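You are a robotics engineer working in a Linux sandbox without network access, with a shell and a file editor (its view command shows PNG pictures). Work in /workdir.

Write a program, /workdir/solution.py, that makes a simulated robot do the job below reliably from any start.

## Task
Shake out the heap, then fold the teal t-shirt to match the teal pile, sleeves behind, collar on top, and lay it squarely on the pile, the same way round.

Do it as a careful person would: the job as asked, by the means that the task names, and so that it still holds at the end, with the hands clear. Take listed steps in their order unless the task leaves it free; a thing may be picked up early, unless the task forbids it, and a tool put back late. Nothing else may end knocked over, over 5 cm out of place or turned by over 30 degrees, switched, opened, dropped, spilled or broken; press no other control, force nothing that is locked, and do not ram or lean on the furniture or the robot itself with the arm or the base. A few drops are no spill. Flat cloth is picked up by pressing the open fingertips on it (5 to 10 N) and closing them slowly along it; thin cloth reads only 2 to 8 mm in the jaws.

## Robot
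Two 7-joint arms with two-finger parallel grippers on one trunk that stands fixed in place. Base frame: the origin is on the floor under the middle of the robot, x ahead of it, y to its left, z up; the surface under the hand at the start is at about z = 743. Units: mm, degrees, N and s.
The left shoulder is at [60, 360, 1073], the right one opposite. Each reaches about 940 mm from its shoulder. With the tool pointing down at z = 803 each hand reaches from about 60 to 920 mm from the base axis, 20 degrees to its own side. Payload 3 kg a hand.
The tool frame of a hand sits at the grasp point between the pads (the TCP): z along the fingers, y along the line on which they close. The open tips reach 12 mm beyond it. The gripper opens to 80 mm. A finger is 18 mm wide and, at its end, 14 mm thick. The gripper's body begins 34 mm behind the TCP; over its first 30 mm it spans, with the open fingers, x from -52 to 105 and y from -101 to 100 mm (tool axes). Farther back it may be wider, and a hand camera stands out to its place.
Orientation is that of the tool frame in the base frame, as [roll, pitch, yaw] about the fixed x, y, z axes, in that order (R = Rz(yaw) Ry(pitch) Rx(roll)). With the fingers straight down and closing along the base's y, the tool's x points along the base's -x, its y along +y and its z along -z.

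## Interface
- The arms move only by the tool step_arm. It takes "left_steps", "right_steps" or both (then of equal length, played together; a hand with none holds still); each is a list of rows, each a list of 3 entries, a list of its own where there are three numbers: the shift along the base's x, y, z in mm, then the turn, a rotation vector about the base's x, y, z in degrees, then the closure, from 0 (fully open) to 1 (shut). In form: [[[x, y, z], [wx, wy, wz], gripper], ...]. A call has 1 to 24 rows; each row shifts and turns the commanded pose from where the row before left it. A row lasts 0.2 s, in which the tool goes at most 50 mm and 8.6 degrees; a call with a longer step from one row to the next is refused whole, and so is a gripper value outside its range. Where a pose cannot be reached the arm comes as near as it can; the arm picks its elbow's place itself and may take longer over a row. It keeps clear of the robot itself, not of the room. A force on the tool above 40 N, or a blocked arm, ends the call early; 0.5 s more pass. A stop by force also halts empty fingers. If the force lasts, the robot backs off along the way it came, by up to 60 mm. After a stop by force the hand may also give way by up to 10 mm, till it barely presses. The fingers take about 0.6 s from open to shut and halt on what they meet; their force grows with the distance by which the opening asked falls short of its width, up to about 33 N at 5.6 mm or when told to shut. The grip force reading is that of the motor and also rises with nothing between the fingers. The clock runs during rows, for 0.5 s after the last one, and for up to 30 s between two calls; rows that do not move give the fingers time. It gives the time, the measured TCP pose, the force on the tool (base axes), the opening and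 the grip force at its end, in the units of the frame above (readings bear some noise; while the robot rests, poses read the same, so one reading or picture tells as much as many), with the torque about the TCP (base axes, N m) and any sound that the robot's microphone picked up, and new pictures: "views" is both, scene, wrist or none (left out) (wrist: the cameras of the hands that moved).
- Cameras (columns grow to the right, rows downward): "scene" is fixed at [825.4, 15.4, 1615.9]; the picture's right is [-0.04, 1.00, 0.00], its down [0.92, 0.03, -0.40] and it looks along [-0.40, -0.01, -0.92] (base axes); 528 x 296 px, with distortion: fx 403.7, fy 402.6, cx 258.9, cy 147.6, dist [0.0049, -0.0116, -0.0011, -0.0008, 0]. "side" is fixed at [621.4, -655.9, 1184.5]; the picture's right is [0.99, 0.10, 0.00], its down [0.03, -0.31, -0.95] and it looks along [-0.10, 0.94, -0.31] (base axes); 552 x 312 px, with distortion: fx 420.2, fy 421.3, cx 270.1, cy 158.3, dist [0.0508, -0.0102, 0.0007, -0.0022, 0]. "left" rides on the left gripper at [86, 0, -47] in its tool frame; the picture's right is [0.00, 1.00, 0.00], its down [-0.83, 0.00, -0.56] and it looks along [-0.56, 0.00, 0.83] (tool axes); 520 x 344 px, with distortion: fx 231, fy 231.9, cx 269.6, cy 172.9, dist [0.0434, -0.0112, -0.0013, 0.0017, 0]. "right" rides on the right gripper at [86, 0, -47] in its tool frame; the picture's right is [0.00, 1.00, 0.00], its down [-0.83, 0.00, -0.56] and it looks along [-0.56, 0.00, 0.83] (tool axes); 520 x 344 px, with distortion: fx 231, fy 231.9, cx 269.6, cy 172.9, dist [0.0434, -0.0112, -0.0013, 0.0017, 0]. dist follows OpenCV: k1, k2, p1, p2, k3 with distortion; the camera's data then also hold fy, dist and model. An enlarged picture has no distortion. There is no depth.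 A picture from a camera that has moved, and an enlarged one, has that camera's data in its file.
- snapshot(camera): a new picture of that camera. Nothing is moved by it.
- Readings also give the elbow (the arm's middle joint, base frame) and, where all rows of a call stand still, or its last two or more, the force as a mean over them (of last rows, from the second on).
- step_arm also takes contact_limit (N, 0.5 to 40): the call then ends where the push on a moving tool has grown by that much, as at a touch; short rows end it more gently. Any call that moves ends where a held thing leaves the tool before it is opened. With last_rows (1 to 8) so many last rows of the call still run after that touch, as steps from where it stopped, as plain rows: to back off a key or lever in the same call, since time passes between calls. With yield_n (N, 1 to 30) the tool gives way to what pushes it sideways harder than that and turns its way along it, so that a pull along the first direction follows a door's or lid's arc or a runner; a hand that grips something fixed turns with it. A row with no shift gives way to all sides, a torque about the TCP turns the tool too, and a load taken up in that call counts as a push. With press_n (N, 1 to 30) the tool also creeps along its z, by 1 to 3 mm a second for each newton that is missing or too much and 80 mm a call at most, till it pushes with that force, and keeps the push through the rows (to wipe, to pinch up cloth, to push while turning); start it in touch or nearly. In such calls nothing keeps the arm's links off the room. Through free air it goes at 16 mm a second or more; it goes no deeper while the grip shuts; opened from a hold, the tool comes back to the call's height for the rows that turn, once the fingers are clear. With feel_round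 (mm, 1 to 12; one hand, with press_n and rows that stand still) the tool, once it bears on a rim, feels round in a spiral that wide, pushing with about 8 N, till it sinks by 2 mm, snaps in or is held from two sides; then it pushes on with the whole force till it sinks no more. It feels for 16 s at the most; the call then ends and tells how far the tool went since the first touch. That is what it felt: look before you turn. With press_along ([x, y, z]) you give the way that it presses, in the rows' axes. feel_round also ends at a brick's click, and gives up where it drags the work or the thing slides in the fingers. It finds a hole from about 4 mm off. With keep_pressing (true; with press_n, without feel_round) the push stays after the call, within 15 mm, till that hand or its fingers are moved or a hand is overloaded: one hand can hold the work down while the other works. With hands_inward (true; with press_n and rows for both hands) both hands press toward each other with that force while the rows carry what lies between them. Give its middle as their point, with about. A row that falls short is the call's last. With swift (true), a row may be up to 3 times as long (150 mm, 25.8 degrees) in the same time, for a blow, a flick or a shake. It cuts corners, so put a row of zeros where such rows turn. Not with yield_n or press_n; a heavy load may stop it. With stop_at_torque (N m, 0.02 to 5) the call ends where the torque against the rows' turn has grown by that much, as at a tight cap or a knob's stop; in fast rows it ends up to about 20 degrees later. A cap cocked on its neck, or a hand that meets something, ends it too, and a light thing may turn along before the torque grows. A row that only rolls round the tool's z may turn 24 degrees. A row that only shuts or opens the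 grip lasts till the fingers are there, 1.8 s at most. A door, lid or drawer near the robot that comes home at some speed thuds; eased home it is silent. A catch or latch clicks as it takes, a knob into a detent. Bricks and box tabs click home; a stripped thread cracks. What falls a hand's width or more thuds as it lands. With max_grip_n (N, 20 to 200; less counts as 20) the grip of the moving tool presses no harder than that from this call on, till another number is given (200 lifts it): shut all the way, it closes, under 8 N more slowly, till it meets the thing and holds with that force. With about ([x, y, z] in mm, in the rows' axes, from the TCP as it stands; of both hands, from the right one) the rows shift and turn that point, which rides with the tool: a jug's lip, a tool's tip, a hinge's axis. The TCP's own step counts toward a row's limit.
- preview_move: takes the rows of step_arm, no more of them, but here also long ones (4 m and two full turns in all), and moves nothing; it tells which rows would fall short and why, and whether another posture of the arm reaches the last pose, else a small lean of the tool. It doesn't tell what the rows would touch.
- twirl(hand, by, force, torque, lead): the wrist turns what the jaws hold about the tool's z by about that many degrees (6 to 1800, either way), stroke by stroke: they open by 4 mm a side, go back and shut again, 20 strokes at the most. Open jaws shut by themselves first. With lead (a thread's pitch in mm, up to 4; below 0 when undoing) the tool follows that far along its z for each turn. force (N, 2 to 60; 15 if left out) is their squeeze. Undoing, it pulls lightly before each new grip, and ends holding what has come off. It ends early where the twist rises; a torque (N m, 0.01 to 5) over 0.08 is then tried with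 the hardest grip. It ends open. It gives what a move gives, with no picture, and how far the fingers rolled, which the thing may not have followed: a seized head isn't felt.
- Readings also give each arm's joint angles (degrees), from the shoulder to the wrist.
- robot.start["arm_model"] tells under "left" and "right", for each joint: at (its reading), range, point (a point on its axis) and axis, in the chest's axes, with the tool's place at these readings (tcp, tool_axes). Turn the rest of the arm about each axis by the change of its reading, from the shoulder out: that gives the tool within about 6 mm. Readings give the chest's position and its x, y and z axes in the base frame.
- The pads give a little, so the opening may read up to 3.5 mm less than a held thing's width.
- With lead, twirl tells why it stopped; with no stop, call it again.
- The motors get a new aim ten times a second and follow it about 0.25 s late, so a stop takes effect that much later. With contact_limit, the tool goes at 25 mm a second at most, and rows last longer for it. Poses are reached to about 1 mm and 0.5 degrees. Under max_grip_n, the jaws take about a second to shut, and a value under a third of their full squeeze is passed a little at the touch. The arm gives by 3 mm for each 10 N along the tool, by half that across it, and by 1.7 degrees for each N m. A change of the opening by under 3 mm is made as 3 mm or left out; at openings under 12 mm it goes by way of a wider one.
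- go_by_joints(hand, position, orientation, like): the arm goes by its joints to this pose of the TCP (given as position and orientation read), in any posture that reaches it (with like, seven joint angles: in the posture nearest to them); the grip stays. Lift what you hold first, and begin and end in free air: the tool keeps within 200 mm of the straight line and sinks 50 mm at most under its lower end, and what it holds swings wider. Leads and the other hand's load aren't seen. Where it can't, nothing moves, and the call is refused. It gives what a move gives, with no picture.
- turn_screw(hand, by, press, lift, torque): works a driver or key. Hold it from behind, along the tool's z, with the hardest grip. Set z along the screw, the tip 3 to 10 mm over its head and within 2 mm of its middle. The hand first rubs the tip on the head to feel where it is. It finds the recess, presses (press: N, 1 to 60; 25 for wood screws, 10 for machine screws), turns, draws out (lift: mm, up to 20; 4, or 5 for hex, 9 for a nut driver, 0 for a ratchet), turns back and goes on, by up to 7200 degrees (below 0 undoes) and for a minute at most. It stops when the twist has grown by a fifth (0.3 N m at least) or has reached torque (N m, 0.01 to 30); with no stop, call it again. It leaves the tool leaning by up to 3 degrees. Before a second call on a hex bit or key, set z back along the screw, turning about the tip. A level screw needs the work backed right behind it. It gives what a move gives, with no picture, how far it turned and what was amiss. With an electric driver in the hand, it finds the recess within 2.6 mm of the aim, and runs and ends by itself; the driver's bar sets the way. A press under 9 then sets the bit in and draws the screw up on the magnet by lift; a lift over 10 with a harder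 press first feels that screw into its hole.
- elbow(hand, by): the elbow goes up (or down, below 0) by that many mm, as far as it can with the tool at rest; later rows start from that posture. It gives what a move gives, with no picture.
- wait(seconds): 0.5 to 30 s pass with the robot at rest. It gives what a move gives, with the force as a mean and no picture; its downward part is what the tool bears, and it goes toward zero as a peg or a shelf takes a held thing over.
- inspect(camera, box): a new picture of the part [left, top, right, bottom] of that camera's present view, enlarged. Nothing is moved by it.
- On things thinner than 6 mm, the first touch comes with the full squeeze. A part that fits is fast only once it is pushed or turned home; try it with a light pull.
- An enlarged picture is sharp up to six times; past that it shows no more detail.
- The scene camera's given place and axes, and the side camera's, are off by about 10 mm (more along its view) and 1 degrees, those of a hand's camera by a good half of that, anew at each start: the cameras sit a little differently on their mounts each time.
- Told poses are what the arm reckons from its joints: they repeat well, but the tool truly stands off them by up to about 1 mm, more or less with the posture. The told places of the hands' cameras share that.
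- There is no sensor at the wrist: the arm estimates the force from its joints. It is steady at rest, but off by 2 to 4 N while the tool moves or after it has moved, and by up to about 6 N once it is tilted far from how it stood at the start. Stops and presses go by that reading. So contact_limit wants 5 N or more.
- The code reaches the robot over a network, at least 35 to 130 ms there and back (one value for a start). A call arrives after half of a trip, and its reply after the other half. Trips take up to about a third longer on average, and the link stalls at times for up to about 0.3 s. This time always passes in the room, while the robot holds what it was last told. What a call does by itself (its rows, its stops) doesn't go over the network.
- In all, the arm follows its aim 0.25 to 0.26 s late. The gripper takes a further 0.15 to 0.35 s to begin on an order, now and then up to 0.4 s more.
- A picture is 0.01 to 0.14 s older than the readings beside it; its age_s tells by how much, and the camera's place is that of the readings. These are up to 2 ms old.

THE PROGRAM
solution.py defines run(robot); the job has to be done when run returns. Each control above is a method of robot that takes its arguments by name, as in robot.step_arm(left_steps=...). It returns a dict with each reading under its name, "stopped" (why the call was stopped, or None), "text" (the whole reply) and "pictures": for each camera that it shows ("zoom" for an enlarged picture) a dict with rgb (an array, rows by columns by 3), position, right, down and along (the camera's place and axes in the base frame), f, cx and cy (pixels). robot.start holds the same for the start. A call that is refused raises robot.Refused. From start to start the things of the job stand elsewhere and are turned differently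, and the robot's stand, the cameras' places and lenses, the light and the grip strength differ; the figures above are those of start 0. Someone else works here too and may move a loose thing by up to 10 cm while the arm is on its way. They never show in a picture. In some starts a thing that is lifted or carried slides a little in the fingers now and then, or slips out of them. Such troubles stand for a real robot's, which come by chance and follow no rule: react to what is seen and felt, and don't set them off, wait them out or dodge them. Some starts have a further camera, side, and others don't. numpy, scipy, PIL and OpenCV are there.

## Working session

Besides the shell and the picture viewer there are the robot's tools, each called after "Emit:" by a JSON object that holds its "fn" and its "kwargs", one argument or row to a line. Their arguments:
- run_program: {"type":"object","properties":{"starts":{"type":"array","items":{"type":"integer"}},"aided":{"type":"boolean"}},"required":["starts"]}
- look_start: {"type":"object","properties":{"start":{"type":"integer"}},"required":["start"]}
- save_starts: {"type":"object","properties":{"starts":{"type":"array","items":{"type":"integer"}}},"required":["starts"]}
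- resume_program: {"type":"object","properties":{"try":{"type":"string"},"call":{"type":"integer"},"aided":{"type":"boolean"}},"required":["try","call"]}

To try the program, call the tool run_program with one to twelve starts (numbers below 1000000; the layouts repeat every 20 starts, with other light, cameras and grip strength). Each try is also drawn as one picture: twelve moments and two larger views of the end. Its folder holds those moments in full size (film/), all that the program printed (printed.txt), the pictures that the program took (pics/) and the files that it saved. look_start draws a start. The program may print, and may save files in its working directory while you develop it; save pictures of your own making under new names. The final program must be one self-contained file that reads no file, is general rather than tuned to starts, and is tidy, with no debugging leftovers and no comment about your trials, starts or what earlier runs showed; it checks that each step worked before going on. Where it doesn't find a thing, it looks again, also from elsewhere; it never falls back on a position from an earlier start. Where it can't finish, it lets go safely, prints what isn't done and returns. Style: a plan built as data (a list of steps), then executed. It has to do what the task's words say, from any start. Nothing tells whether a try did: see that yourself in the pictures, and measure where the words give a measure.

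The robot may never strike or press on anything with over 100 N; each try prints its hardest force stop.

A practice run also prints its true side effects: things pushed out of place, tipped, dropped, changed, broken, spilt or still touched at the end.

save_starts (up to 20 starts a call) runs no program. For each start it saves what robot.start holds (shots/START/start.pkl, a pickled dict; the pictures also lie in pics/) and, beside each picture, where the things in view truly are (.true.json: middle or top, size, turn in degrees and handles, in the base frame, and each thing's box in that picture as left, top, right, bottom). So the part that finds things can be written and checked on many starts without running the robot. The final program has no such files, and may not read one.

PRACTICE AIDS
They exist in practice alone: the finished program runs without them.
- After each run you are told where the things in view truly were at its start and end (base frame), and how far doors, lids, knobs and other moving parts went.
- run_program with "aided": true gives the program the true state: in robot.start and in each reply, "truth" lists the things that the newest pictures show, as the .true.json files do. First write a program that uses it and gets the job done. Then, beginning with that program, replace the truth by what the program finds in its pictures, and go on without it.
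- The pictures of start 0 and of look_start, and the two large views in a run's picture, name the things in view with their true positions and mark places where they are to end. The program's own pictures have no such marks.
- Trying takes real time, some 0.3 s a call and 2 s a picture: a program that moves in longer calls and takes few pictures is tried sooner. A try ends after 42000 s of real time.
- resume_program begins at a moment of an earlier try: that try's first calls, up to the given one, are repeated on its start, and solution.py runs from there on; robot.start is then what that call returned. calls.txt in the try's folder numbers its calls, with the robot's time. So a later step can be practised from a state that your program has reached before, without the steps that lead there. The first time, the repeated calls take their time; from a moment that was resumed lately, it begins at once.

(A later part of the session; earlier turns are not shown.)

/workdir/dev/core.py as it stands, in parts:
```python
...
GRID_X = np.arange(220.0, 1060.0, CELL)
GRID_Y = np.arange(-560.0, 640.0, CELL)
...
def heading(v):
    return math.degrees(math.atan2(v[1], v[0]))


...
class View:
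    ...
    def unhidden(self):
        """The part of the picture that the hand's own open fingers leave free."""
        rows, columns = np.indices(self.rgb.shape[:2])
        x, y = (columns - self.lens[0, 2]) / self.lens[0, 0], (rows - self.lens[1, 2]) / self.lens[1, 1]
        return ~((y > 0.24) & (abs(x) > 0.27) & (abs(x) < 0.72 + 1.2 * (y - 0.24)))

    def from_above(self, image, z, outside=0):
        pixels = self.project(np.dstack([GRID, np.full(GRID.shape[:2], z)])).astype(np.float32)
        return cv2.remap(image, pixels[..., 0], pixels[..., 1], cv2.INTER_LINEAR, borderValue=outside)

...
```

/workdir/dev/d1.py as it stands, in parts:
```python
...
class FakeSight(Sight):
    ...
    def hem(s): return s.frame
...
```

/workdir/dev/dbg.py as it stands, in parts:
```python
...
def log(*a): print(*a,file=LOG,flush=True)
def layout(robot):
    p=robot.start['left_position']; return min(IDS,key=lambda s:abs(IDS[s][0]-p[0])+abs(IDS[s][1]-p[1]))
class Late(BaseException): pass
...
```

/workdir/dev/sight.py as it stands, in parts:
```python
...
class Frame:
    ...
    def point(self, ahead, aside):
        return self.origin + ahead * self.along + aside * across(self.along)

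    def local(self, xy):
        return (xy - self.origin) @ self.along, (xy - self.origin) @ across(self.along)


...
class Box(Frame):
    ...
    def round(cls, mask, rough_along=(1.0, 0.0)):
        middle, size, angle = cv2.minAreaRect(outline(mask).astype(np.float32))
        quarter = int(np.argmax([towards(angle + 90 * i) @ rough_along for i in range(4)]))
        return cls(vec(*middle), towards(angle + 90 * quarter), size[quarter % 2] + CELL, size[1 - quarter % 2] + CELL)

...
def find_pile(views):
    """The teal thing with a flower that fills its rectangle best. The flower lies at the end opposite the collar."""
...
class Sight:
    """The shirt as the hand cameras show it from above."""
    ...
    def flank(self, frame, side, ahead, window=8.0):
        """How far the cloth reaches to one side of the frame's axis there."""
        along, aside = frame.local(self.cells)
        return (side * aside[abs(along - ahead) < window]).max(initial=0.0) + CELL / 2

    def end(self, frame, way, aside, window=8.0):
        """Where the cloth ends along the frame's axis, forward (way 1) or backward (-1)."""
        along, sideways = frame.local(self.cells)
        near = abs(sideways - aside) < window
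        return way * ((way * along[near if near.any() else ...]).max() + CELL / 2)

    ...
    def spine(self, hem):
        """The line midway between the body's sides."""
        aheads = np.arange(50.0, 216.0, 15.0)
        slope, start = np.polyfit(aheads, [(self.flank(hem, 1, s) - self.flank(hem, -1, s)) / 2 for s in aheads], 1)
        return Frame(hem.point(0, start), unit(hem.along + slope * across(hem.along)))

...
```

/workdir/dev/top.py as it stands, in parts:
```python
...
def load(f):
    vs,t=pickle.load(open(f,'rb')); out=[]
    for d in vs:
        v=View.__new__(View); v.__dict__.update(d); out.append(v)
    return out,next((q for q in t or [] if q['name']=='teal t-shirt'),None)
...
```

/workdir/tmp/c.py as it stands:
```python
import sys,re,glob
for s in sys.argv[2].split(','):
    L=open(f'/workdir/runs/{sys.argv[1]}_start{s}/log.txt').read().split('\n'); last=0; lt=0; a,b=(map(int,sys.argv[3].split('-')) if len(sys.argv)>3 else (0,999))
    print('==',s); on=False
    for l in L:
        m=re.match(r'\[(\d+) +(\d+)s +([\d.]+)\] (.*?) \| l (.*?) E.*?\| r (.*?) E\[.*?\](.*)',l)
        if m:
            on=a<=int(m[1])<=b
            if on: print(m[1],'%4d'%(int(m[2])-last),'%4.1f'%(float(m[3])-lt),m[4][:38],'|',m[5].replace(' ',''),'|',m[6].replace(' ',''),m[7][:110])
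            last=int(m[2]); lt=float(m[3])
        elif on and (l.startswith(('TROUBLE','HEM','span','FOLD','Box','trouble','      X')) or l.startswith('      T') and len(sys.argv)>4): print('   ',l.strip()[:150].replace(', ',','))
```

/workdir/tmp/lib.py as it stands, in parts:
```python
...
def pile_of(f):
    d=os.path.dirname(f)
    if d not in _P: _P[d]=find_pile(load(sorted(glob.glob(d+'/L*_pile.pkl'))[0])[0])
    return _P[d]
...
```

View /workdir/v/t.png

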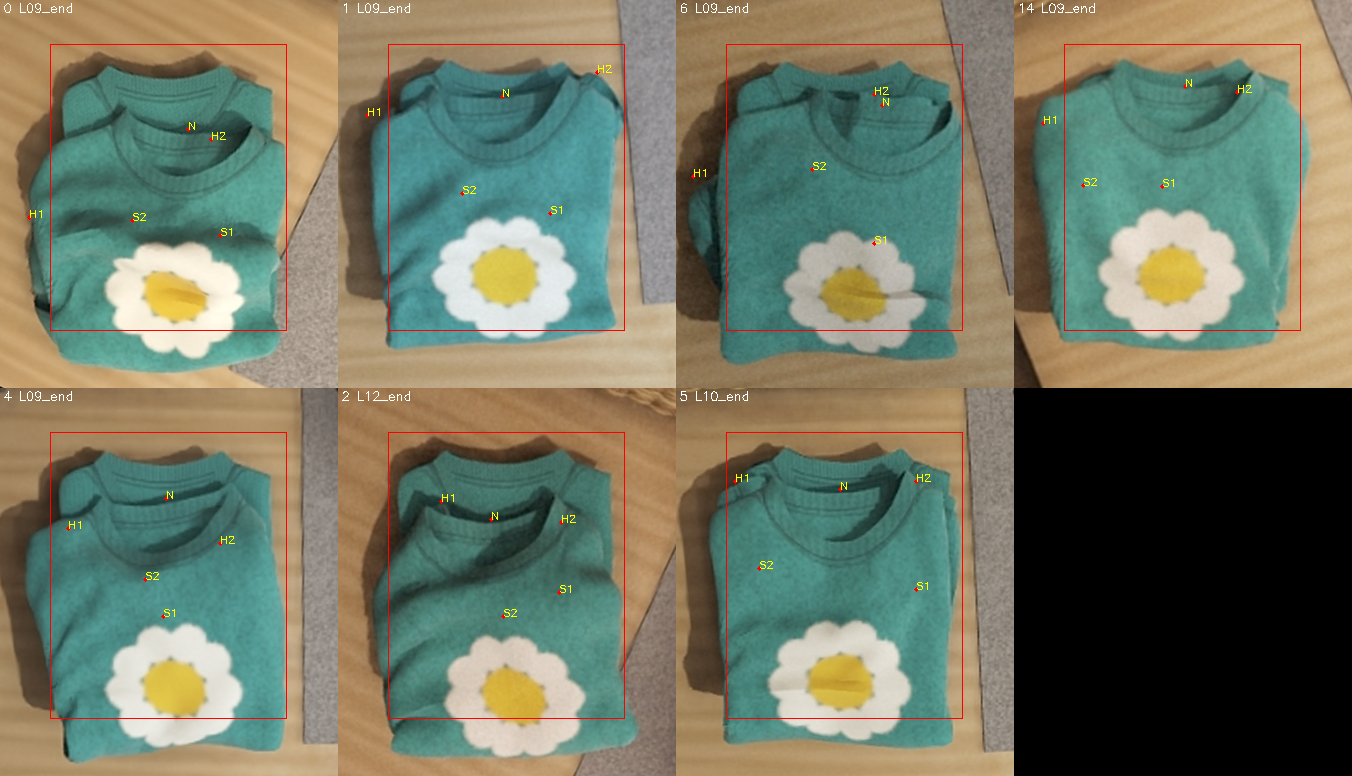

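```bash
cd /workdir && cat tmp/p.py; python3 tmp/c.py 022 1 84-106 T | sed 's/F\[[^]]*\]//g' | cut -c1-170; ls runs/022_start1/pics | sed -n '380,400p' | tr '\n' ' '
```

```text
"""p.py run start:call[:cams] ... -> v/t.png ; pictures are numbered by count of picture-giving calls"""
import sys,re,glob,json,cv2,numpy as np,os
def pics(run,s,call):
    L=open(f'/workdir/runs/{run}_start{s}/log.txt').read()
    skip=sum(1 for m in re.finditer(r'^\[(\d+) .*?\] (\S+) n(\d+)',L,re.M) if int(m[1])<call and m[3]=='0')
    return f'/workdir/runs/{run}_start{s}/pics/%03d_'%call
ims=[]; W=int(os.environ.get('W',400))
for a in sys.argv[2:]:
    s,calls,cams=a.split(':')
    for c in calls.split(','):
        for cam in cams:
            f=pics(sys.argv[1],s,int(c))+{'l':'left','r':'right','s':'side','c':'scene'}[cam]+'.png'
            if not os.path.exists(f): continue
            im=cv2.imread(f); im=(255*(im/255)**0.75).astype(np.uint8); im=cv2.resize(im,(W,int(W*0.64)),interpolation=cv2.INTER_AREA); cv2.putText(im,f'{s}:{c}{cam}',(3,14),0,0.5,(0,255,255),1); ims.append(im)
cols=1640//W
while len(ims)%cols: ims.append(0*ims[0])
cv2.imwrite('/workdir/v/t.png',np.vstack([np.hstack(ims[i:i+cols]) for i in range(0,len(ims),cols)]))
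== 1
84    8  1.7 pinch/nip n5 c0.0  | [422,-271,765.6]o40.0/0 | [586,-277,765.5]o40.0/0  
    T [[552,-297,755],[470,-281,778],[460,18,762],[506,45,754],[493,125,745]] open 0.52 top 778.0
85   28  1.6 pinch/nip n5 c0.0 press_n | [426,-272,758.1]o40.0/0 | [584,-277,759.5]o40.0/0  
    T [[552,-297,755],[471,-280,778],[460,18,762],[506,45,754],[493,125,745]] open 0.52 top 778.0
86   28  1.3 pinch/nip n2 c0.0 max_grip_n | [427,-271,758.5]o16.7/2 | [584,-276,760.0]o15.8/1  
    T [[556,-297,757],[467,-277,788],[459,8,761],[504,38,754],[488,118,745]] open 0.5 top 788.0
87   26  1.1 nip/wait n0 c0.0 seconds | [427,-272,758.7]o4.0/35 | [584,-276,759.8]o4.3/35  
    T [[563,-290,766],[462,-267,791],[458,3,761],[503,33,754],[486,113,745]] open 0.49 top 791.0
88   55  2.3 fold_in_half/fold n7 c0.4 swift | [421,-127,907.2]o4.0/22 | [582,-130,911.4]o4.7/22  
    T [[557,-140,918],[433,-88,923],[457,-31,761],[500,-1,754],[483,79,745]] open 0.29 top 928.0
89   72  2.6 fold_in_half/fold n6 c0.0 swift | [418,60,781.8]o4.0/22 | [581,59,782.2]o4.7/22  
    T [[556,50,792],[421,93,793],[453,-21,758],[499,3,753],[484,81,745]] open 0.23 top 800.0
90   50  2.2 fold/let_go n2 c0.0  | [418,60,816.1]o31.9/0 | [581,59,817.2]o32.5/0  
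    T [[535,76,779],[434,120,741],[454,-22,758],[499,3,753],[484,81,745]] open 0.25 top 792.0
91    3  1.0 fold/let_go n2 c0.1 swift | [419,60,919.2]o31.9/0 | [583,58,918.1]o32.5/0  
    T [[535,76,779],[434,120,741],[454,-22,758],[499,3,753],[484,81,745]] open 0.25 top 792.0
92    5  3.1 look/views_from n7 c0.1 swift | [570,60,1169.6]o80.0/0 | [569,-238,1169.9]o80.0/0  
    T [[535,76,779],[434,120,741],[454,-22,758],[499,3,753],[484,81,745]] open 0.25 top 792.0
93    2  1.5 views_from/untwist n0 c0.0 hand like | [570,60,1170.1]o80.0/0 | [569,-238,1170.2]o80.0/0  
    T [[535,76,779],[434,120,741],[454,-22,758],[499,3,753],[484,81,745]] open 0.25 top 792.0
96    5  1.3 look/views_from n2 c0.0 swift | [700,61,1119.7]o80.0/0 | [700,-238,1119.7]o80.0/0  
    T [[535,76,779],[434,120,741],[454,-22,758],[499,3,753],[484,81,745]] open 0.25 top 792.0
99    6  2.5 look_at_pile/views_from n3 c0.4 swift | [653,280,1039.9]o80.0/0 | [600,-299,1130.5]o80.0/0  
    T [[535,76,779],[434,120,741],[454,-22,758],[499,3,753],[484,81,745]] open 0.25 top 792.0
    trouble 0.0 [([559.0,-86.0],-91),([429.0,-84.0],-91)]
102    8  3.3 move_bundle/pinch n6 c0.5 swift | [597,61,992.2]o60.1/0 | [497,-170,1028.8]o60.1/0  
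    T [[535,76,779],[434,120,741],[454,-22,758],[499,3,753],[484,81,745]] open 0.25 top 792.0
103    5  2.3 move_bundle/pinch n5 c0.0 swift | [559,-86,960.2]o45.9/0 | [429,-84,960.8]o45.9/0  
    T [[535,76,779],[434,120,741],[454,-22,758],[499,3,753],[484,81,745]] open 0.25 top 792.0
104    3  2.0 pinch/untwist n0 c0.0 hand like | [559,-86,960.7]o45.9/0 | [429,-85,960.8]o45.9/0  
    T [[535,76,779],[434,120,741],[454,-22,758],[499,3,753],[484,81,745]] open 0.25 top 792.0
105   19  1.6 pinch/nip n5 c0.0  | [559,-86,769.3]o45.9/0 | [428,-84,769.3]o45.9/0  
    T [[536,77,779],[434,119,741],[454,-22,757],[499,2,753],[484,81,745]] open 0.24 top 792.0
106   56  1.6 pinch/nip n5 c0.0 press_n | [558,-85,765.8]o45.9/0 | [430,-85,764.9]o45.9/0  
    T [[536,77,779],[434,118,741],[454,-23,757],[499,2,753],[484,81,745]] open 0.24 top 792.0
088_scene.png 089_left.json 089_left.png 089_right.json 089_right.png 089_scene.json 089_scene.png 090_left.json 090_left.png 090_right.json 090_right.png 090_scene.json 090_scene.png 091_left.json 091_left.png 091_right.json 091_right.png 091_scene.json 091_scene.png 092_left.json 092_left.png 
```

```bash
cd /workdir && cat > tmp/tr.py <<'E'
"""tr.py run starts pattern : truth in calls whose tag matches"""
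import sys,re
for s in sys.argv[2].split(','):
    print('==',s); on=False; n=0
    for l in open(f'/workdir/runs/{sys.argv[1]}_start{s}/log.txt'):
        if l.startswith('RELAY'): break
        if l.startswith('STEP'): step=l.split()[1]
        m=re.match(r'\[(\d+) .*?\] (\S+) (n\d+).*?\| l (\[.*?\]) F(\[.*?\]) o(\S+) .*?\| r (\[.*?\]) F(\[.*?\]) o(\S+)',l)
        if m:
            on=re.search(sys.argv[3],step+':'+m[2]) if 'step' in dir() else False
            if on: print(m[1],m[2].split('/')[-1][:6],m[3],re.sub(r'\.\d\]|[ \[\]]','',m[4]),m[6],re.sub(r'\.\d\]|[ \[\]]','',m[7]),m[9],end=' ')
        elif on and l.startswith('      T'): print(re.sub(r'open.*top|[ \[]','',l[8:]).replace('],',' ').replace(']]',' ').strip()); on=False
E
python3 tmp/tr.py 022 1,5,14,0 'half:.*(nip|move_bundle$|let_go|wait)'; ls runs/022_start{0,1,4,5,6,14}/pics/10{0,9}_s*.png
```

```text
== 1
105 nip n5 559,-86,769 45.9/0 428,-84,769 45.9/0 536,77,779 434,119,741 454,-22,757 499,2,753 484,81,745 792.0
106 nip n5 558,-85,765 45.9/0 430,-85,764 45.9/0 536,77,779 434,118,741 454,-23,757 499,2,753 484,81,745 792.0
107 nip n5 558,-86,765 45.9/0 430,-85,763 45.9/0 537,77,779 434,118,742 454,-23,756 500,2,754 484,81,745 792.0
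108 nip n2 558,-84,765 24.2/2 431,-85,762 22.6/1 553,109,761 432,112,742 455,-28,757 500,0,754 483,78,744 788.0
109 wait n0 556,-86,766 9.9/12 432,-85,763 7.1/19 556,103,745 432,108,742 455,-29,758 500,-1,753 483,76,744 785.0
110 wait n0 556,-86,766 8.1/23 432,-85,763 7.1/19 557,103,745 431,108,742 455,-29,758 500,-1,754 484,76,744 785.0
111 move_b n7 556,-36,995 7.4/20 431,-35,996 6.2/21 594,-25,794 406,-21,787 449,-22,908 517,-32,884 493,-40,809 1005.0
112 move_b n6 594,-22,1055 7.1/19 584,-148,1056 6.2/21 581,18,855 611,-166,844 592,-127,964 594,-62,942 623,-89,867 1065.0
113 move_b n7 738,332,1055 7.1/20 728,207,1055 6.2/21 721,377,856 719,207,842 734,238,967 738,296,940 756,272,864 1065.0
114 move_b n10 522,353,814 7.4/19 512,227,814 6.2/22 676,387,755 694,200,793 584,247,792 605,316,805 682,277,788 825.0
115 let_go n2 510,354,848 24.2/0 500,229,849 24.2/0 676,386,755 694,200,792 585,247,792 607,316,804 682,277,787 824.0
116 let_go n2 511,355,919 24.2/0 501,228,919 24.2/0 676,386,755 694,200,792 585,247,792 607,316,804 682,277,787 824.0
== 5
125 nip n5 562,-84,770 50.1/0 422,-80,768 50.1/0 535,114,745 460,108,741 439,-5,748 542,15,754 487,77,744 788.0
126 nip n5 560,-85,766 50.1/0 423,-80,765 50.1/0 535,114,745 460,108,741 439,-5,748 542,15,754 487,77,744 787.0
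127 nip n5 560,-84,766 50.1/0 424,-80,762 50.1/0 535,114,745 461,108,741 439,-5,748 543,15,755 487,77,744 787.0
128 nip n2 560,-83,765 24.7/3 424,-80,762 23.1/1 537,108,745 463,105,742 439,-10,748 543,11,755 487,73,744 785.0
129 wait n0 560,-85,765 9.4/16 425,-81,762 8.1/21 539,104,745 464,101,742 439,-11,748 543,10,755 487,72,744 784.0
130 move_b n7 559,-79,785 7.7/18 424,-77,779 7.5/20 545,100,745 471,101,742 439,-9,749 545,4,754 492,71,745 797.0
131 move_b n6 561,-34,1031 7.3/23 425,-30,1031 7.4/20 560,-36,829 441,-10,832 434,-22,933 559,-28,911 489,-40,847 1044.0
132 move_b n5 593,-14,1057 7.2/23 587,-150,1056 7.2/19 581,-3,857 570,-130,853 590,-135,956 578,-14,933 592,-85,869 1071.0
133 move_b n8 785,346,1057 7.2/23 778,211,1056 7.2/19 768,371,856 790,230,860 804,234,968 774,357,931 805,277,877 1073.0
134 move_b n6 701,350,943 7.2/23 694,214,944 7.2/18 750,368,785 740,225,786 700,226,841 691,348,817 758,277,783 959.0
135 move_b n5 570,355,815 7.3/24 564,219,814 7.2/19 738,367,789 730,223,792 643,226,799 667,352,793 726,284,786 830.0
136 let_go n2 559,356,848 24.3/0 552,219,849 24.1/0 739,366,788 731,222,791 645,226,798 668,351,793 728,283,785 817.0
137 let_go n2 558,356,918 24.3/0 551,219,919 24.1/0 739,366,788 731,222,791 645,226,798 668,351,793 728,283,785 817.0
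== 14
102 nip n5 564,-97,768 40.0/0 420,-95,768 40.0/0 502,102,745 459,106,742 502,-19,750 530,-9,754 488,80,745 783.0
103 nip n5 562,-97,765 40.0/0 422,-94,761 40.0/0 504,101,745 459,106,742 502,-19,750 531,-10,754 489,79,745 782.0
104 nip n5 563,-97,765 40.0/0 422,-94,759 40.0/0 504,101,745 460,106,742 502,-19,750 531,-10,754 489,79,745 782.0
105 nip n2 562,-97,764 18.4/2 422,-94,759 18.7/2 505,96,745 460,101,742 502,-21,750 530,-13,754 488,77,744 780.0
106 wait n0 562,-97,764 5.8/26 422,-93,759 5.8/30 507,92,745 459,98,742 502,-21,750 531,-15,755 488,76,744 780.0
107 move_b n6 561,-91,782 5.8/19 422,-90,774 5.8/22 509,92,745 462,99,742 501,-23,750 531,-16,755 489,76,745 786.0
108 move_b n6 564,-47,998 5.8/18 423,-45,997 5.8/21 559,-29,787 436,-18,787 492,-37,866 549,-47,876 491,-46,795 1002.0
109 move_b n5 616,-30,1057 5.4/17 565,-161,1056 5.8/20 619,-19,846 594,-146,845 604,-95,927 620,-42,932 627,-113,856 1063.0
110 move_b n8 777,356,1058 5.4/17 726,227,1057 5.8/21 771,392,849 747,255,853 770,299,939 778,359,932 789,274,862 1072.0
111 move_b n10 576,434,814 5.0/17 525,304,814 5.4/20 726,420,749 691,267,792 642,351,799 666,410,806 710,305,784 824.0
112 let_go n2 564,439,848 24.1/0 514,308,848 23.4/0 726,420,748 691,267,791 644,351,799 668,409,806 711,304,783 822.0
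113 let_go n2 565,439,919 24.1/0 514,308,920 23.4/0 726,420,748 691,267,791 644,351,799 668,409,806 711,304,783 822.0
== 0
104 nip n5 573,-90,769 46.0/0 416,-85,769 45.8/0 547,111,753 469,111,742 458,-11,750 506,-21,763 482,80,742 781.0
105 nip n5 572,-90,766 46.2/0 418,-85,764 45.8/0 548,110,753 469,111,742 459,-11,750 506,-21,763 482,80,742 781.0
106 nip n5 572,-91,765 46.2/0 418,-85,762 45.8/0 548,110,753 469,111,742 459,-11,750 506,-21,763 482,80,742 781.0
107 nip n2 572,-90,766 7.3/18 418,-85,761 6.1/20 547,101,753 471,106,742 458,-14,749 505,-25,762 483,77,743 780.0
108 wait n0 572,-90,766 7.3/18 418,-85,761 6.1/20 547,101,752 471,106,742 458,-14,749 505,-25,762 483,77,743 780.0
109 move_b n7 571,-40,993 6.1/20 419,-36,997 5.7/19 576,-8,794 458,-2,788 451,-26,888 508,-25,887 482,-30,800 1003.0
110 move_b n7 560,-18,1058 5.5/18 622,-157,1056 5.5/19 533,-6,864 591,-123,842 613,-124,941 581,-76,943 610,-90,859 1064.0
111 move_b n9 648,433,1057 5.2/17 710,293,1055 5.5/18 618,474,868 690,332,846 713,337,945 659,390,931 708,366,867 1066.0
112 move_b n10 500,364,814 5.2/18 564,222,815 5.2/18 548,424,746 665,319,790 600,281,794 580,348,797 666,339,784 835.0
113 let_go n2 490,359,849 24.4/0 552,218,848 24.4/0 548,425,745 666,319,790 600,280,795 581,349,798 666,339,783 838.0
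114 let_go n2 489,359,920 24.4/0 551,218,920 24.4/0 548,425,745 666,319,790 600,280,795 581,349,798 666,339,783 838.0
runs/022_start0/pics/109_scene.png
runs/022_start14/pics/100_scene.png
runs/022_start14/pics/109_scene.png
runs/022_start4/pics/100_scene.png
runs/022_start4/pics/109_scene.png
runs/022_start5/pics/100_scene.png
runs/022_start5/pics/109_scene.png
runs/022_start6/pics/109_scene.pngls: cannot access 'runs/022_start0/pics/100_s*.png': No such file or directory
ls: cannot access 'runs/022_start1/pics/100_s*.png': No such file or directory
ls: cannot access 'runs/022_start1/pics/109_s*.png': No such file or directory
ls: cannot access 'runs/022_start6/pics/100_s*.png': No such file or directory
```

```bash
cd /workdir && cat > tmp/z.py <<'E'
"""z.py run start:calls ... : crops of the scene (and side) camera round the shirt"""
import sys,re,json,cv2,numpy as np,os
ims=[]; cam=os.environ.get('CAM','scene'); R=int(os.environ.get('R',210)); W=int(os.environ.get('W',320))
for a in sys.argv[2:]:
    s,calls=a.split(':'); d=f'/workdir/runs/{sys.argv[1]}_start{s}'; L=open(d+'/log.txt').read()
    for c in map(int,calls.split(',')):
        f=f'{d}/pics/{c:03d}_{cam}'
        if not os.path.exists(f+'.png'): continue
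        T=np.array(eval(re.search(r'^\[%d .*?^      T (\[\[.*?\]\])'%c,L,re.M|re.S)[1]),float); p=T.mean(0)
        j=json.load(open(f+'.json')); q=p-j['position']; z=q@j['along']; u=j['cx']+j['f']*(q@j['right'])/z; v=j['cy']+j['f']*(q@j['down'])/z; k=W/2/(j['f']*R/z)
        im=cv2.warpAffine(cv2.imread(f+'.png'),np.array([[k,0,W/2-k*u],[0,k,W/2-k*v]]),(W,W),flags=cv2.INTER_CUBIC)
        im=(255*(im/255)**0.75).astype(np.uint8); cv2.putText(im,f'{s}:{c}',(3,14),0,0.5,(0,255,255),1); ims.append(im)
cols=min(len(ims),1640//W)
while len(ims)%cols: ims.append(0*ims[0])
cv2.imwrite('/workdir/v/t.png',np.vstack([np.hstack(ims[i:i+cols]) for i in range(0,len(ims),cols)]))
E
for s in 0 1 3 6 14 16 4 8 2 5 10 13; do echo -n "$s:$(ls runs/022_start$s/pics | grep -c side) "; done; W=270 python3 tmp/z.py 022 1:103,108,111,112,113,114 5:123,130,131,133,134,135 0:102,107,109,110,111,112
```

```text
0:2 1:2 3:2 6:2 14:2 16:2 4:2 8:2 2:2 5:2 10:2 13:2 
```

View /workdir/v/t.png

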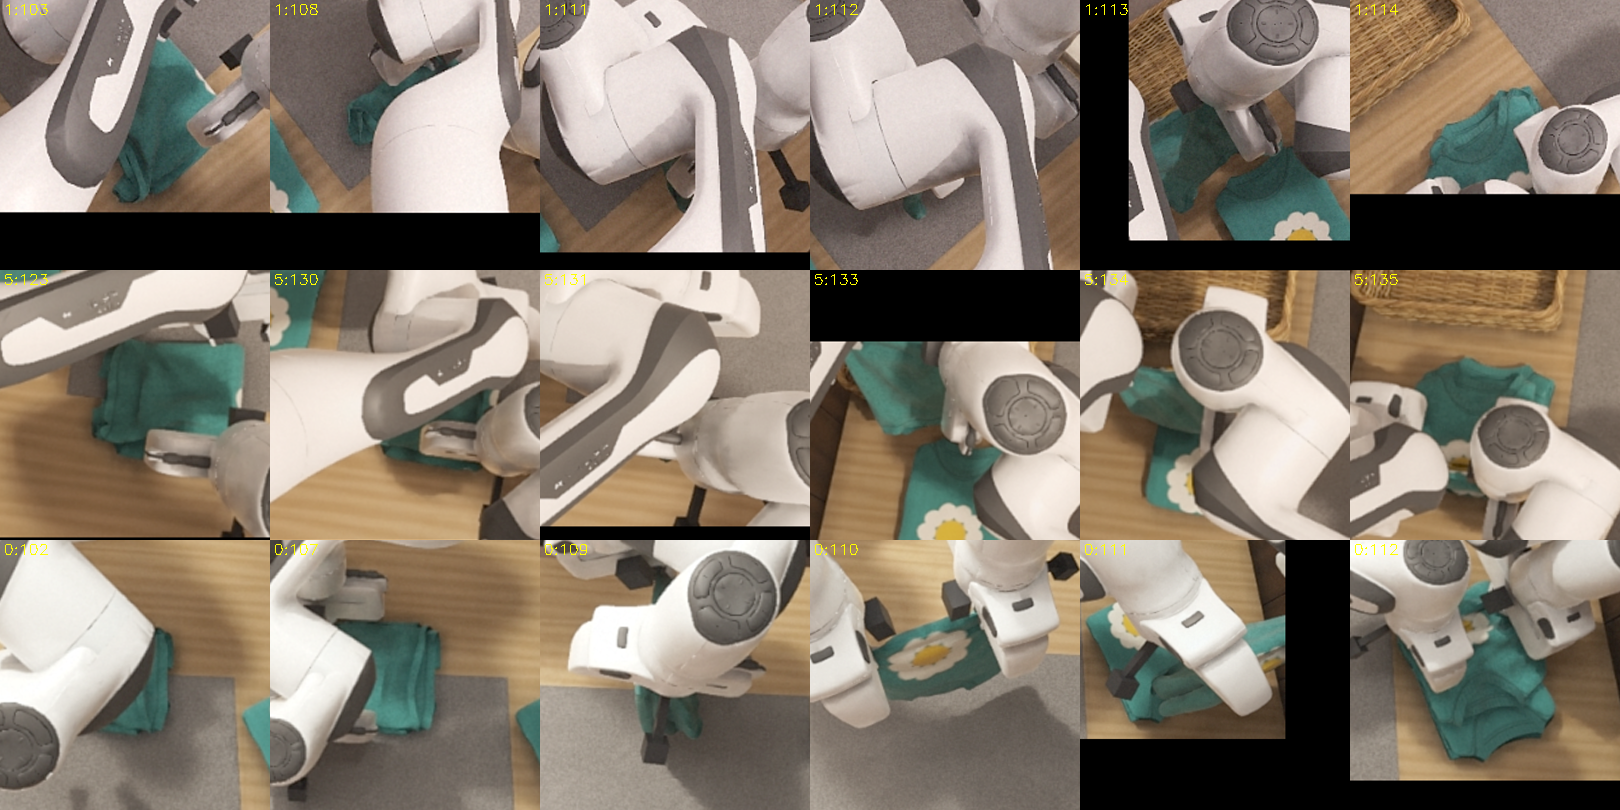

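```bash
cd /workdir && cat tmp/lib.py; cat > tmp/s1.py <<'E'
import sys; exec(open('/workdir/tmp/lib.py').read())
run=sys.argv[1]
for s in sys.argv[2].split(','):
    fs=sorted(glob.glob(f'/workdir/runs/{run}_start{s}/L*.pkl')); i=max(k for k,f in enumerate(fs) if 'flat' in f and k+2<len(fs) and 'side2' in fs[k+2])
    pile=find_pile(load(fs[0])[0]); S=[(Sight(load(f)[0],pile),load(f)[1]) for f in fs[i:i+4] if 'end' not in f]; sp=S[0][0].spine(S[0][0].hem())
    print('==',s,round(heading(sp.along)))
    for (g,t),n in zip(S,('flat','s1','s2','half')):
        L=lambda p:'%d,%d'%sp.local(np.array(p[:2]))
        print(' ',n,'+',[round(g.flank(sp,1,a)) for a in(25,110,200,290,360)],'-',[round(g.flank(sp,-1,a)) for a in(25,110,200,290,360)],'ends',round(g.end(sp,-1,0,20)),round(g.end(sp,1,0,70)),'|',' '.join(L(p) for p in t['own_corners']+[t['neck']]))
E
python3 tmp/s1.py 022 0,1,3,6,14,16,4,2,5,10 | sed 's/, /,/g'
```

```text
import sys,glob,pickle,re,os
log=print; PILE_Z=782.0
for f in ('core','moves','sight'): exec(open(f'/workdir/dev/{f}.py').read())
src=open('/workdir/dev/top.py').read(); exec(src[src.index('def load'):src.index("if __name__")])
_P={}
def pile_of(f):
    d=os.path.dirname(f)
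    if d not in _P: _P[d]=find_pile(load(sorted(glob.glob(d+'/L*_pile.pkl'))[0])[0])
    return _P[d]
def sight_of(f):
    views,t=load(f); return Sight(views,pile_of(f)),t
== 0 88
  flat + [166,161,162,215,182] - [160,161,161,202,178] ends 0 400 | -7,-151 3,163 309,195 311,-193 398,9
  s1 + [83,87,90,88,86] - [150,153,157,204,170] ends -11 408 | -13,-139 -5,34 314,30 306,-193 399,6
  s2 + [79,85,88,88,86] - [88,87,91,92,98] ends -15 408 | -16,-50 -7,26 313,34 302,-24 400,6
  half + [1,1,94,95,94] - [1,1,86,86,82] ends 182 399 | 396,-42 394,35 272,41 263,-6 364,21
== 1 89
  flat + [166,162,161,199,184] - [162,161,161,203,186] ends -5 417 | -11,-158 13,158 293,179 337,-195 403,7
  s1 + [90,92,93,95,92] - [152,153,157,203,178] ends -14 413 | -17,-148 -5,34 292,37 334,-193 401,12
  s2 + [82,86,89,89,88] - [102,99,97,93,92] ends -20 411 | -21,-57 -6,22 292,37 320,-7 400,6
  half + [1,1,95,95,86] - [1,1,91,87,82] ends 177 393 | 352,-36 394,65 252,43 278,-1 356,14
== 3 89
  flat + [164,162,162,189,188] - [162,162,162,198,186] ends -3 424 | 0,-156 -1,162 302,173 345,-193 411,8
  s1 + [84,90,94,92,90] - [152,154,156,198,180] ends -15 422 | -6,-144 -5,38 300,40 340,-192 408,11
  s2 + [82,86,90,88,84] - [88,88,90,92,92] ends -15 422 | -11,-40 -6,32 298,36 336,-32 408,5
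  half + [1,1,96,90,86] - [1,1,86,86,86] ends 184 396 | 394,-27 395,28 269,43 299,-26 368,12
== 6 90
  flat + [162,160,162,205,205] - [158,160,161,205,189] ends -4 428 | -4,-157 -2,160 332,174 347,-201 423,8
  s1 + [86,92,92,89,85] - [150,152,157,205,185] ends -10 426 | -8,-147 0,37 317,15 343,-202 420,13
  s2 + [82,90,90,87,83] - [86,86,93,95,103] ends -10 424 | -6,-53 -2,32 314,17 347,-26 417,10
  half + [1,1,104,109,99] - [1,1,89,83,87] ends 172 398 | 378,-47 389,38 257,36 297,-1 359,40
== 14 92
  flat + [157,160,158,198,196] - [158,159,160,204,190] ends -4 420 | -4,-157 -2,155 312,211 328,-170 412,8
  s1 + [87,92,92,95,94] - [156,159,158,203,190] ends -11 422 | -7,-154 6,31 316,-5 328,-170 411,9
  s2 + [81,88,90,94,94] - [80,81,84,86,84] ends -12 420 | -6,-51 2,24 314,-5 323,-30 411,6
  half + [1,1,92,97,82] - [1,1,84,88,82] ends 184 397 | 386,-8 392,35 265,-3 274,-31 364,7
== 16 89
  flat + [155,156,158,189,188] - [155,156,157,185,213] ends 1 436 | 0,-151 3,146 333,170 361,-198 423,11
  s1 + [87,92,92,91,88] - [151,154,153,183,211] ends -3 432 | -2,-147 5,42 328,28 359,-197 420,14
  s2 + [79,84,86,85,84] - [85,88,93,93,97] ends -5 432 | 3,-37 2,32 324,25 360,-41 419,6
  half + [1,1,89,89,84] - [1,1,93,91,83] ends 177 393 | 376,-10 391,14 267,28 307,-30 362,17
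== 4 -94
  flat + [158,160,161,205,197] - [162,159,160,218,202] ends -9 420 | 10,-149 1,150 320,212 337,-223 413,14
  s1 + [91,93,92,93,89] - [160,158,159,218,202] ends -9 421 | -1,-153 2,55 319,-3 334,-222 415,13
  s2 + [77,83,85,85,83] - [80,86,96,99,105] ends -9 423 | 6,-40 0,40 312,-11 330,-24 414,3
  half + [1,1,1,82,82] - [1,1,1,108,108] ends 219 429 | 417,-12 410,32 308,-10 336,-20 408,6
== 2 -90
  flat + [160,161,157,184,191] - [160,159,157,194,171] ends 3 416 | -11,-141 7,147 320,170 328,-173 409,0
  s1 + [84,97,93,90,89] - [152,155,155,194,171] ends -1 419 | -14,-132 5,46 341,50 328,-173 410,0
  s2 + [80,95,93,90,89] - [80,91,99,104,105] ends -3 419 | -10,-44 3,44 341,50 321,-1 408,-2
  half + [1,1,1,90,85] - [1,1,1,108,109] ends 229 442 | 439,-19 432,54 331,46 317,-2 400,-3
== 5 90
  flat + [162,160,159,193,194] - [160,160,159,193,200] ends 7 433 | 0,-153 -1,157 328,148 335,-181 419,0
  s1 + [92,96,97,95,92] - [150,152,155,195,194] ends -5 429 | -7,-143 14,57 336,54 330,-182 417,4
  s2 + [86,90,91,89,84] - [82,86,91,91,94] ends -11 429 | -9,-24 15,51 337,48 341,-58 415,-4
  half + [1,1,101,97,96] - [1,1,85,83,84] ends 191 407 | 403,-35 398,39 285,60 304,-42 367,12
== 10 -88
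  flat + [167,156,155,191,207] - [157,157,154,227,174] ends -3 411 | -12,-144 10,165 351,192 301,-212 403,8
  s1 + [89,90,89,87,84] - [149,152,152,229,172] ends -9 415 | -12,-135 0,29 341,11 301,-212 404,8
  s2 + [81,84,85,85,83] - [81,91,98,97,98] ends -12 413 | -11,-52 -2,19 339,8 293,-29 403,6
  half + [1,1,1,85,87] - [1,1,1,109,108] ends 227 450 | 452,-70 410,4 339,7 295,-33 398,4
```

```bash
cd /workdir && python3 - <<'E'
import cv2,numpy as np,glob
f=sorted(glob.glob('runs/022_start14/film/*')); print(len(f),f[:2],f[-2:])
im=cv2.imread('runs/022_start14/film.png'); print(im.shape)
cv2.imwrite('v/t.png',im)
E
grep -n "blocked" runs/022_start{14,5}/log.txt | cut -c1-330; grep -B7 -A2 "blocked" runs/022_start14/log.txt | grep " J" | head -4;  grep -B7 -A2 "blocked" runs/022_start5/log.txt | grep " J\|^\[" | cut -c1-200| head -6; tail -12 runs/022_start5/log.txt | cut -c1-200
```

```text
12 ['runs/022_start14/film/00_0s.png', 'runs/022_start14/film/01_38s.png'] ['runs/022_start14/film/10_253s.png', 'runs/022_start14/film/11_256s.png']
(1000, 1280, 3)
runs/022_start5/log.txt:365:[152  3351s  240.3] lay_on_pile/move_bundle n7 c0.2 swift | l [570, 354, 806.4] F[-0.1, -1.2, 3.1] o7.2/20 E[255, 415, 1329] | r [566, 221, 804.6] F[2.6, 0.4, 4.0] o7.7/18 E[260, -127, 1185] stopped in row 1 (left hand): the arm was blocked (forearm on something outside); the commanded pose is now the
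runs/022_start5/log.txt:368:TROUBLE stopped in row 1 (left hand): the arm was blocked (forearm on something outside); the commanded pose is now the measured one
runs/022_start5/log.txt:369:[153  3395s  241.7] set_down/let_go n2 c0.0  | l [569, 355, 807.8] F[-1.2, -0.2, 1.3] o32.2/0 E[254, 414, 1330] | r [565, 221, 808.4] F[0.4, 1.4, 2.3] o31.7/0 E[260, -128, 1187] stopped in row 2 (left hand): the arm was blocked; the commanded pose is now the measured one
[150  3254s  237.0] pinch/nip n2 c0.0 max_grip_n | l [571, 357, 804.8] F[0.0, -0.1, 5.0] o7.5/21 E[258, 312, 1328] | r [566, 220, 803.5] F[1.4, 2.1, 4.5] o8.7/14 E[260, -127, 1185] 
      J [[21, 25, -20, 132, 36, 29, -121], [50, 55, -3, 76, 15, 40, -50]]
[151  3283s  238.1] nip/wait n0 c0.0 seconds | l [571, 357, 804.8] F[0.1, -0.2, 5.1] o7.5/22 E[258, 312, 1328] | r [566, 220, 803.8] F[2.3, 1.5, 4.5] o8.1/17 E[260, -127, 1184] 
      J [[21, 25, -20, 132, 36, 29, -121], [50, 56, -3, 76, 15, 40, -50]]
[152  3351s  240.3] lay_on_pile/move_bundle n7 c0.2 swift | l [570, 354, 806.4] F[-0.1, -1.2, 3.1] o7.2/20 E[255, 415, 1329] | r [566, 221, 804.6] F[2.6, 0.4, 4.0] o7.7/18 E[260, -127, 1185] stopped i
      J [[-25, 24, 22, 134, -4, 24, -93], [50, 55, -3, 76, 15, 40, -50]]
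    bundle = self.bundle()
  File "solution.py", line 919, in bundle
    return Box.round(opened(self.sight.mask, 20), self.spine.along)
           ~~~~~~~~~^^^^^^^^^^^^^^^^^^^^^^^^^^^^^^^^^^^^^^^^^^^^^^^
  File "solution.py", line 549, in round
    middle, size, angle = cv2.minAreaRect(outline(mask).astype(np.float32))
                                          ~~~~~~~^^^^^^
  File "solution.py", line 393, in outline
    cells = max(contours, key=len)[:, 0]
            ~~~^^^^^^^^^^^^^^^^^^^
ValueError: max() iterable argument is empty
```

View /workdir/v/t.png

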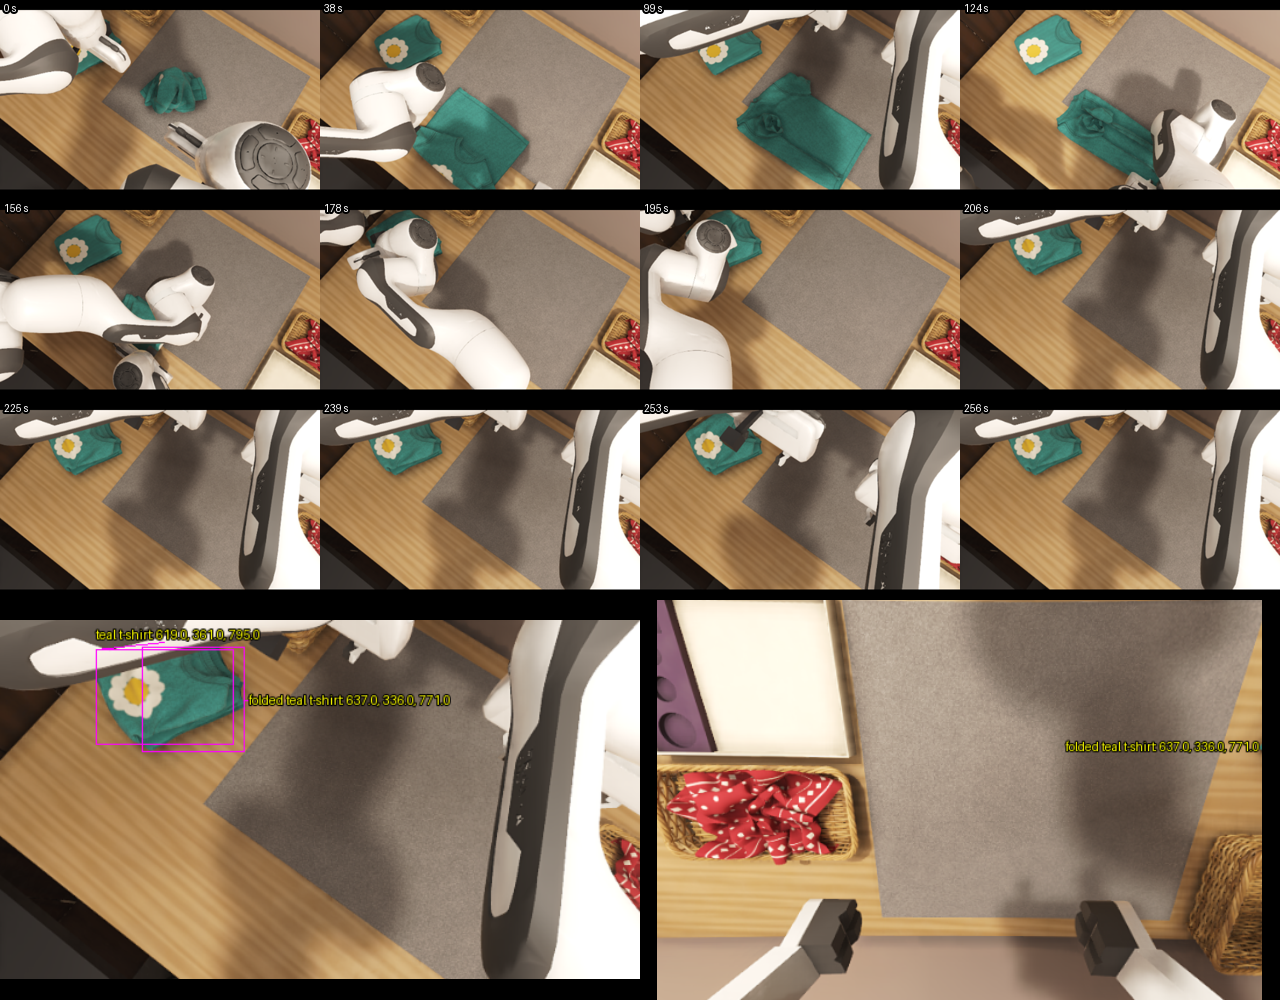

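```bash
cd /workdir && python3 - <<'E'
import cv2,numpy as np,json,glob
ims=[]
for f in ['shots/1/pics/000_side','shots/14/pics/000_side','runs/022_start14/pics/011_left','runs/022_start1/pics/115_left']:
    g=glob.glob(f+'.png')
    if g: im=cv2.imread(g[0]); ims.append(cv2.resize((255*(im/255)**0.6).astype(np.uint8),(760,460)))
while len(ims)<4: ims.append(0*ims[0])
cv2.imwrite('v/t.png',np.vstack([np.hstack(ims[:2]),np.hstack(ims[2:4])]))
E
ls shots/1 shots/1/pics | head -20 | tr '\n' ' '
```

```text
shots/1: pics start.pkl  shots/1/pics: 000_left.json 000_left.png 000_left.true.json 000_right.json 000_right.png 000_right.true.json 000_scene.json 000_scene.png 000_scene.true.json 000_side.json 000_side.png 000_side.true.json 
```

View /workdir/v/t.png

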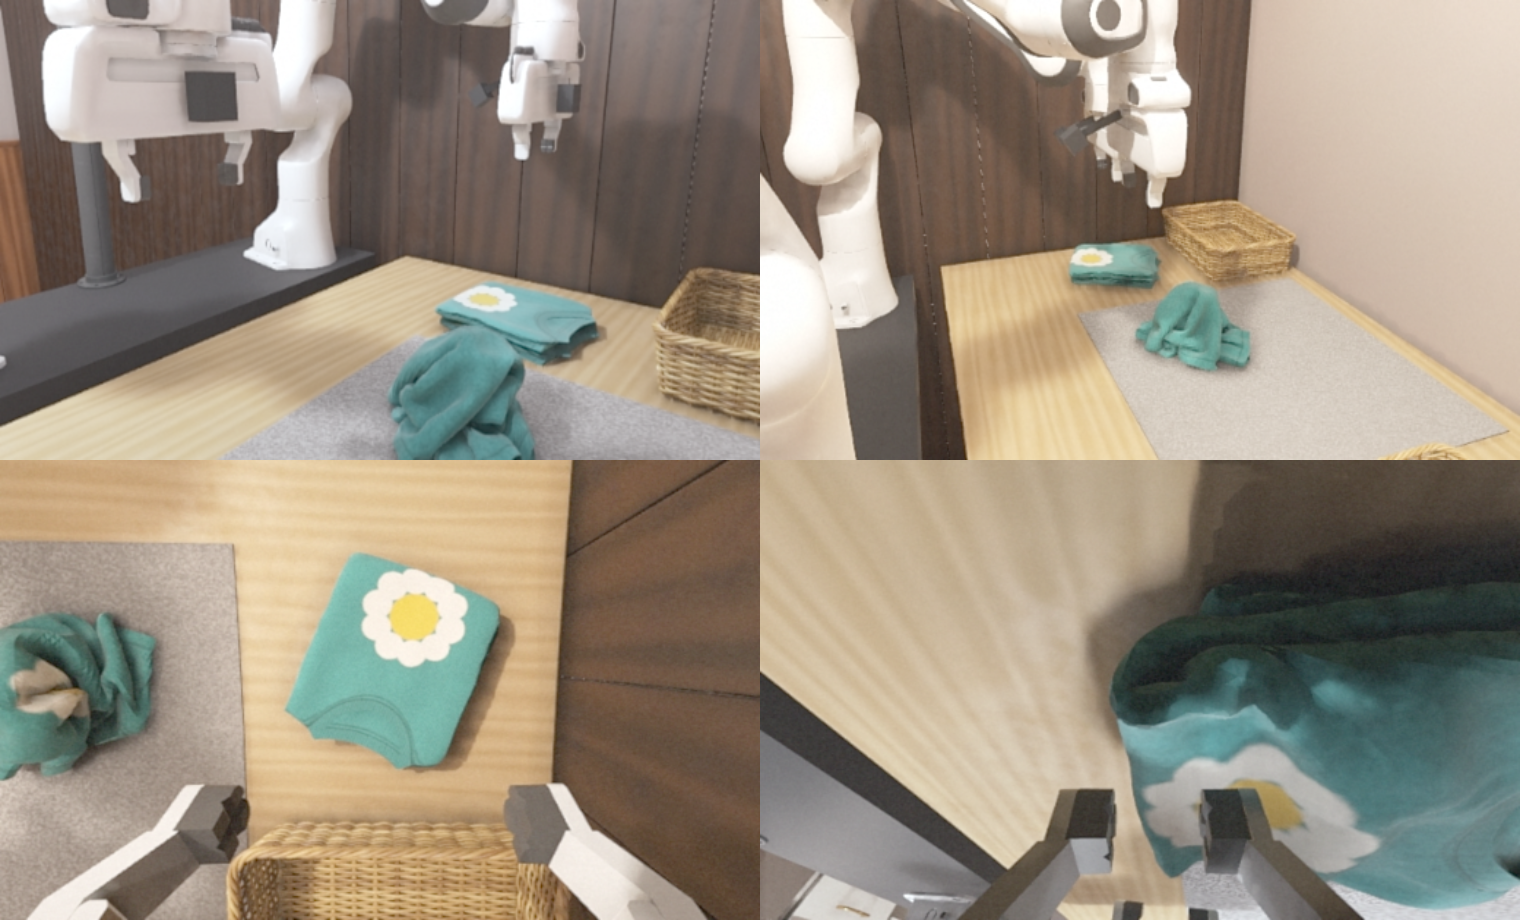

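```bash
cd /workdir && cat > tmp/w.py <<'E'
import sys; exec(open('/workdir/tmp/lib.py').read())
for run,ss in (('022',(0,1,3,6,14,16,4,8,2,5,10,13)),):
  for s in ss:
    f=sorted(glob.glob(f'/workdir/runs/{run}_start{s}/L*_pile.pkl'))[0]; v=load(f)[0][0]; p=pile_of(f)
    im=v.from_above(v.rgb,740.).astype(float); free=v.from_above(v.unhidden().astype(np.float32),740.)>.99
    band=(GRID_X>400)&(GRID_X<500); prof=np.median(im[band].sum(-1),0); ys=GRID_Y; g=prof[:-4]-prof[4:]; g[ys[:-4]<440]=0
    j=np.argmax(g*(free[band].mean(0)[4:]>.9)); corner=max(p.point(a,94.5)[1] for a in(115,-115))
    print(s,'wall',ys[j+2],'pile',p.origin.round(),round(heading(p.along)),'corner',round(corner),'size',round(p.length),round(p.width))
E
python3 tmp/w.py; grep -A14 "^RELAY" runs/022_start14/log.txt | grep "^\[" | cut -c1-300; python3 - <<'E'
import json,glob
for s in range(20):
    T={}
    for f in glob.glob(f'/workdir/shots/{s}/pics/*.true.json'):
        d=json.load(open(f)); d=d if isinstance(d,list) else d.get('things',d)
        for q in d:
            if q['name'].startswith('folded') and q['centre'][2]>765: T['p']=(q['centre'][:2],q['yaw']+90)
            if q['name']=='teal t-shirt': T['s']=q['centre'][1]
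            if q['name']=='wicker basket': T['b']=q['centre'][:2]
    print(s,T,end=' | ')
E
```

```text
0 wall 568.0 pile [614. 333.] 25 corner 467 size 218 183
1 wall 520.0 pile [608. 281.] -5 corner 385 size 219 184
3 wall 522.0 pile [589. 286.] -9 corner 397 size 221 185
6 wall 522.0 pile [619. 288.] -12 corner 405 size 221 186
14 wall 524.0 pile [637. 338.] -22 corner 468 size 221 186
16 wall 520.0 pile [594. 308.] -12 corner 424 size 219 184
4 wall 520.0 pile [640. 291.] 0 corner 386 size 218 184
8 wall 518.0 pile [615. 276.] 21 corner 406 size 220 183
2 wall 522.0 pile [645. 292.] 25 corner 426 size 221 184
5 wall -556.0 pile [658. 284.] -2 corner 383 size 221 185
10 wall 524.0 pile [633. 302.] 4 corner 405 size 223 188
13 wall 572.0 pile [613. 339.] -20 corner 467 size 217 183
[122  2551s  187.9] move_bundle/pinch n7 c0.8 swift | l [567, 441, 959.9] F[-1.5, 0.2, 1.2] o40.0/0 E[201, 333, 1366] | r [515, 307, 959.7] F[-0.8, 0.3, -0.3] o40.0/0 E[344, -234, 1173] 
[123  2554s  189.8] pinch/untwist n0 c0.0 hand like | l [567, 441, 959.7] F[-0.2, 0.3, 0.0] o40.0/0 E[197, 374, 1369] | r [515, 307, 960.1] F[-0.1, -0.5, -1.4] o40.0/0 E[344, -233, 1173] 
[124  2558s  192.6] pinch/untwist n0 c0.0 hand like | l [567, 441, 959.6] F[-0.5, 0.5, 0.3] o40.0/0 E[197, 374, 1369] | r [515, 307, 960.2] F[-0.4, 0.2, -1.6] o40.0/0 E[220, -137, 1250] 
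[125  2560s  193.9] pinch/nip n4 c0.0  | l [570, 436, 880.2] F[-0.6, -0.5, 0.6] o40.0/0 E[216, 380, 1359] | r [514, 307, 873.3] F[-1.0, 1.6, -1.5] o40.0/0 E[217, -106, 1206] stopped in row 4 (left hand): the force on the tool passed its limit at 40 N (the readings are from after the stop); the comma
0 {'s': 22.0, 'p': ([617.0, 334.0], 25.0)} | 1 {'s': -27.0, 'p': ([609.0, 280.0], -5.0), 'b': [945.0, 343.0]} | 2 {'s': -50.0, 'p': ([647.0, 292.0], 24.0)} | 3 {'s': -28.0, 'p': ([591.0, 284.0], -9.0)} | 4 {'s': -46.0, 'p': ([643.0, 288.0], 0.0)} | 5 {'s': -23.0, 'p': ([659.0, 283.0], -3.0)} | 6 {'s': -28.0, 'p': ([620.0, 288.0], -13.0)} | 7 {'s': -24.0, 'p': ([635.0, 302.0], 14.0)} | 8 {'s': -46.0, 'p': ([618.0, 276.0], 21.0)} | 9 {'s': 4.0, 'p': ([655.0, 375.0], -6.0)} | 10 {'s': -23.0, 'p': ([633.0, 301.0], 4.0), 'b': [945.0, 343.0]} | 11 {'s': -23.0, 'p': ([634.0, 294.0], -5.0)} | 12 {'s': -24.0, 'p': ([597.0, 290.0], -26.0)} | 13 {'s': 0.0, 'p': ([613.0, 334.0], -20.0)} | 14 {'s': -28.0, 'p': ([637.0, 336.0], -22.0)} | 15 {'s': -23.0, 'p': ([645.0, 332.0], 15.0)} | 16 {'s': -27.0, 'p': ([597.0, 308.0], -13.0)} | 17 {'s': 27.0, 'p': ([620.0, 356.0], -11.0)} | 18 {'s': -50.0, 'p': ([590.0, 361.0], 4.0)} | 19 {'s': -46.0, 'p': ([605.0, 318.0], 23.0)} | 
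```

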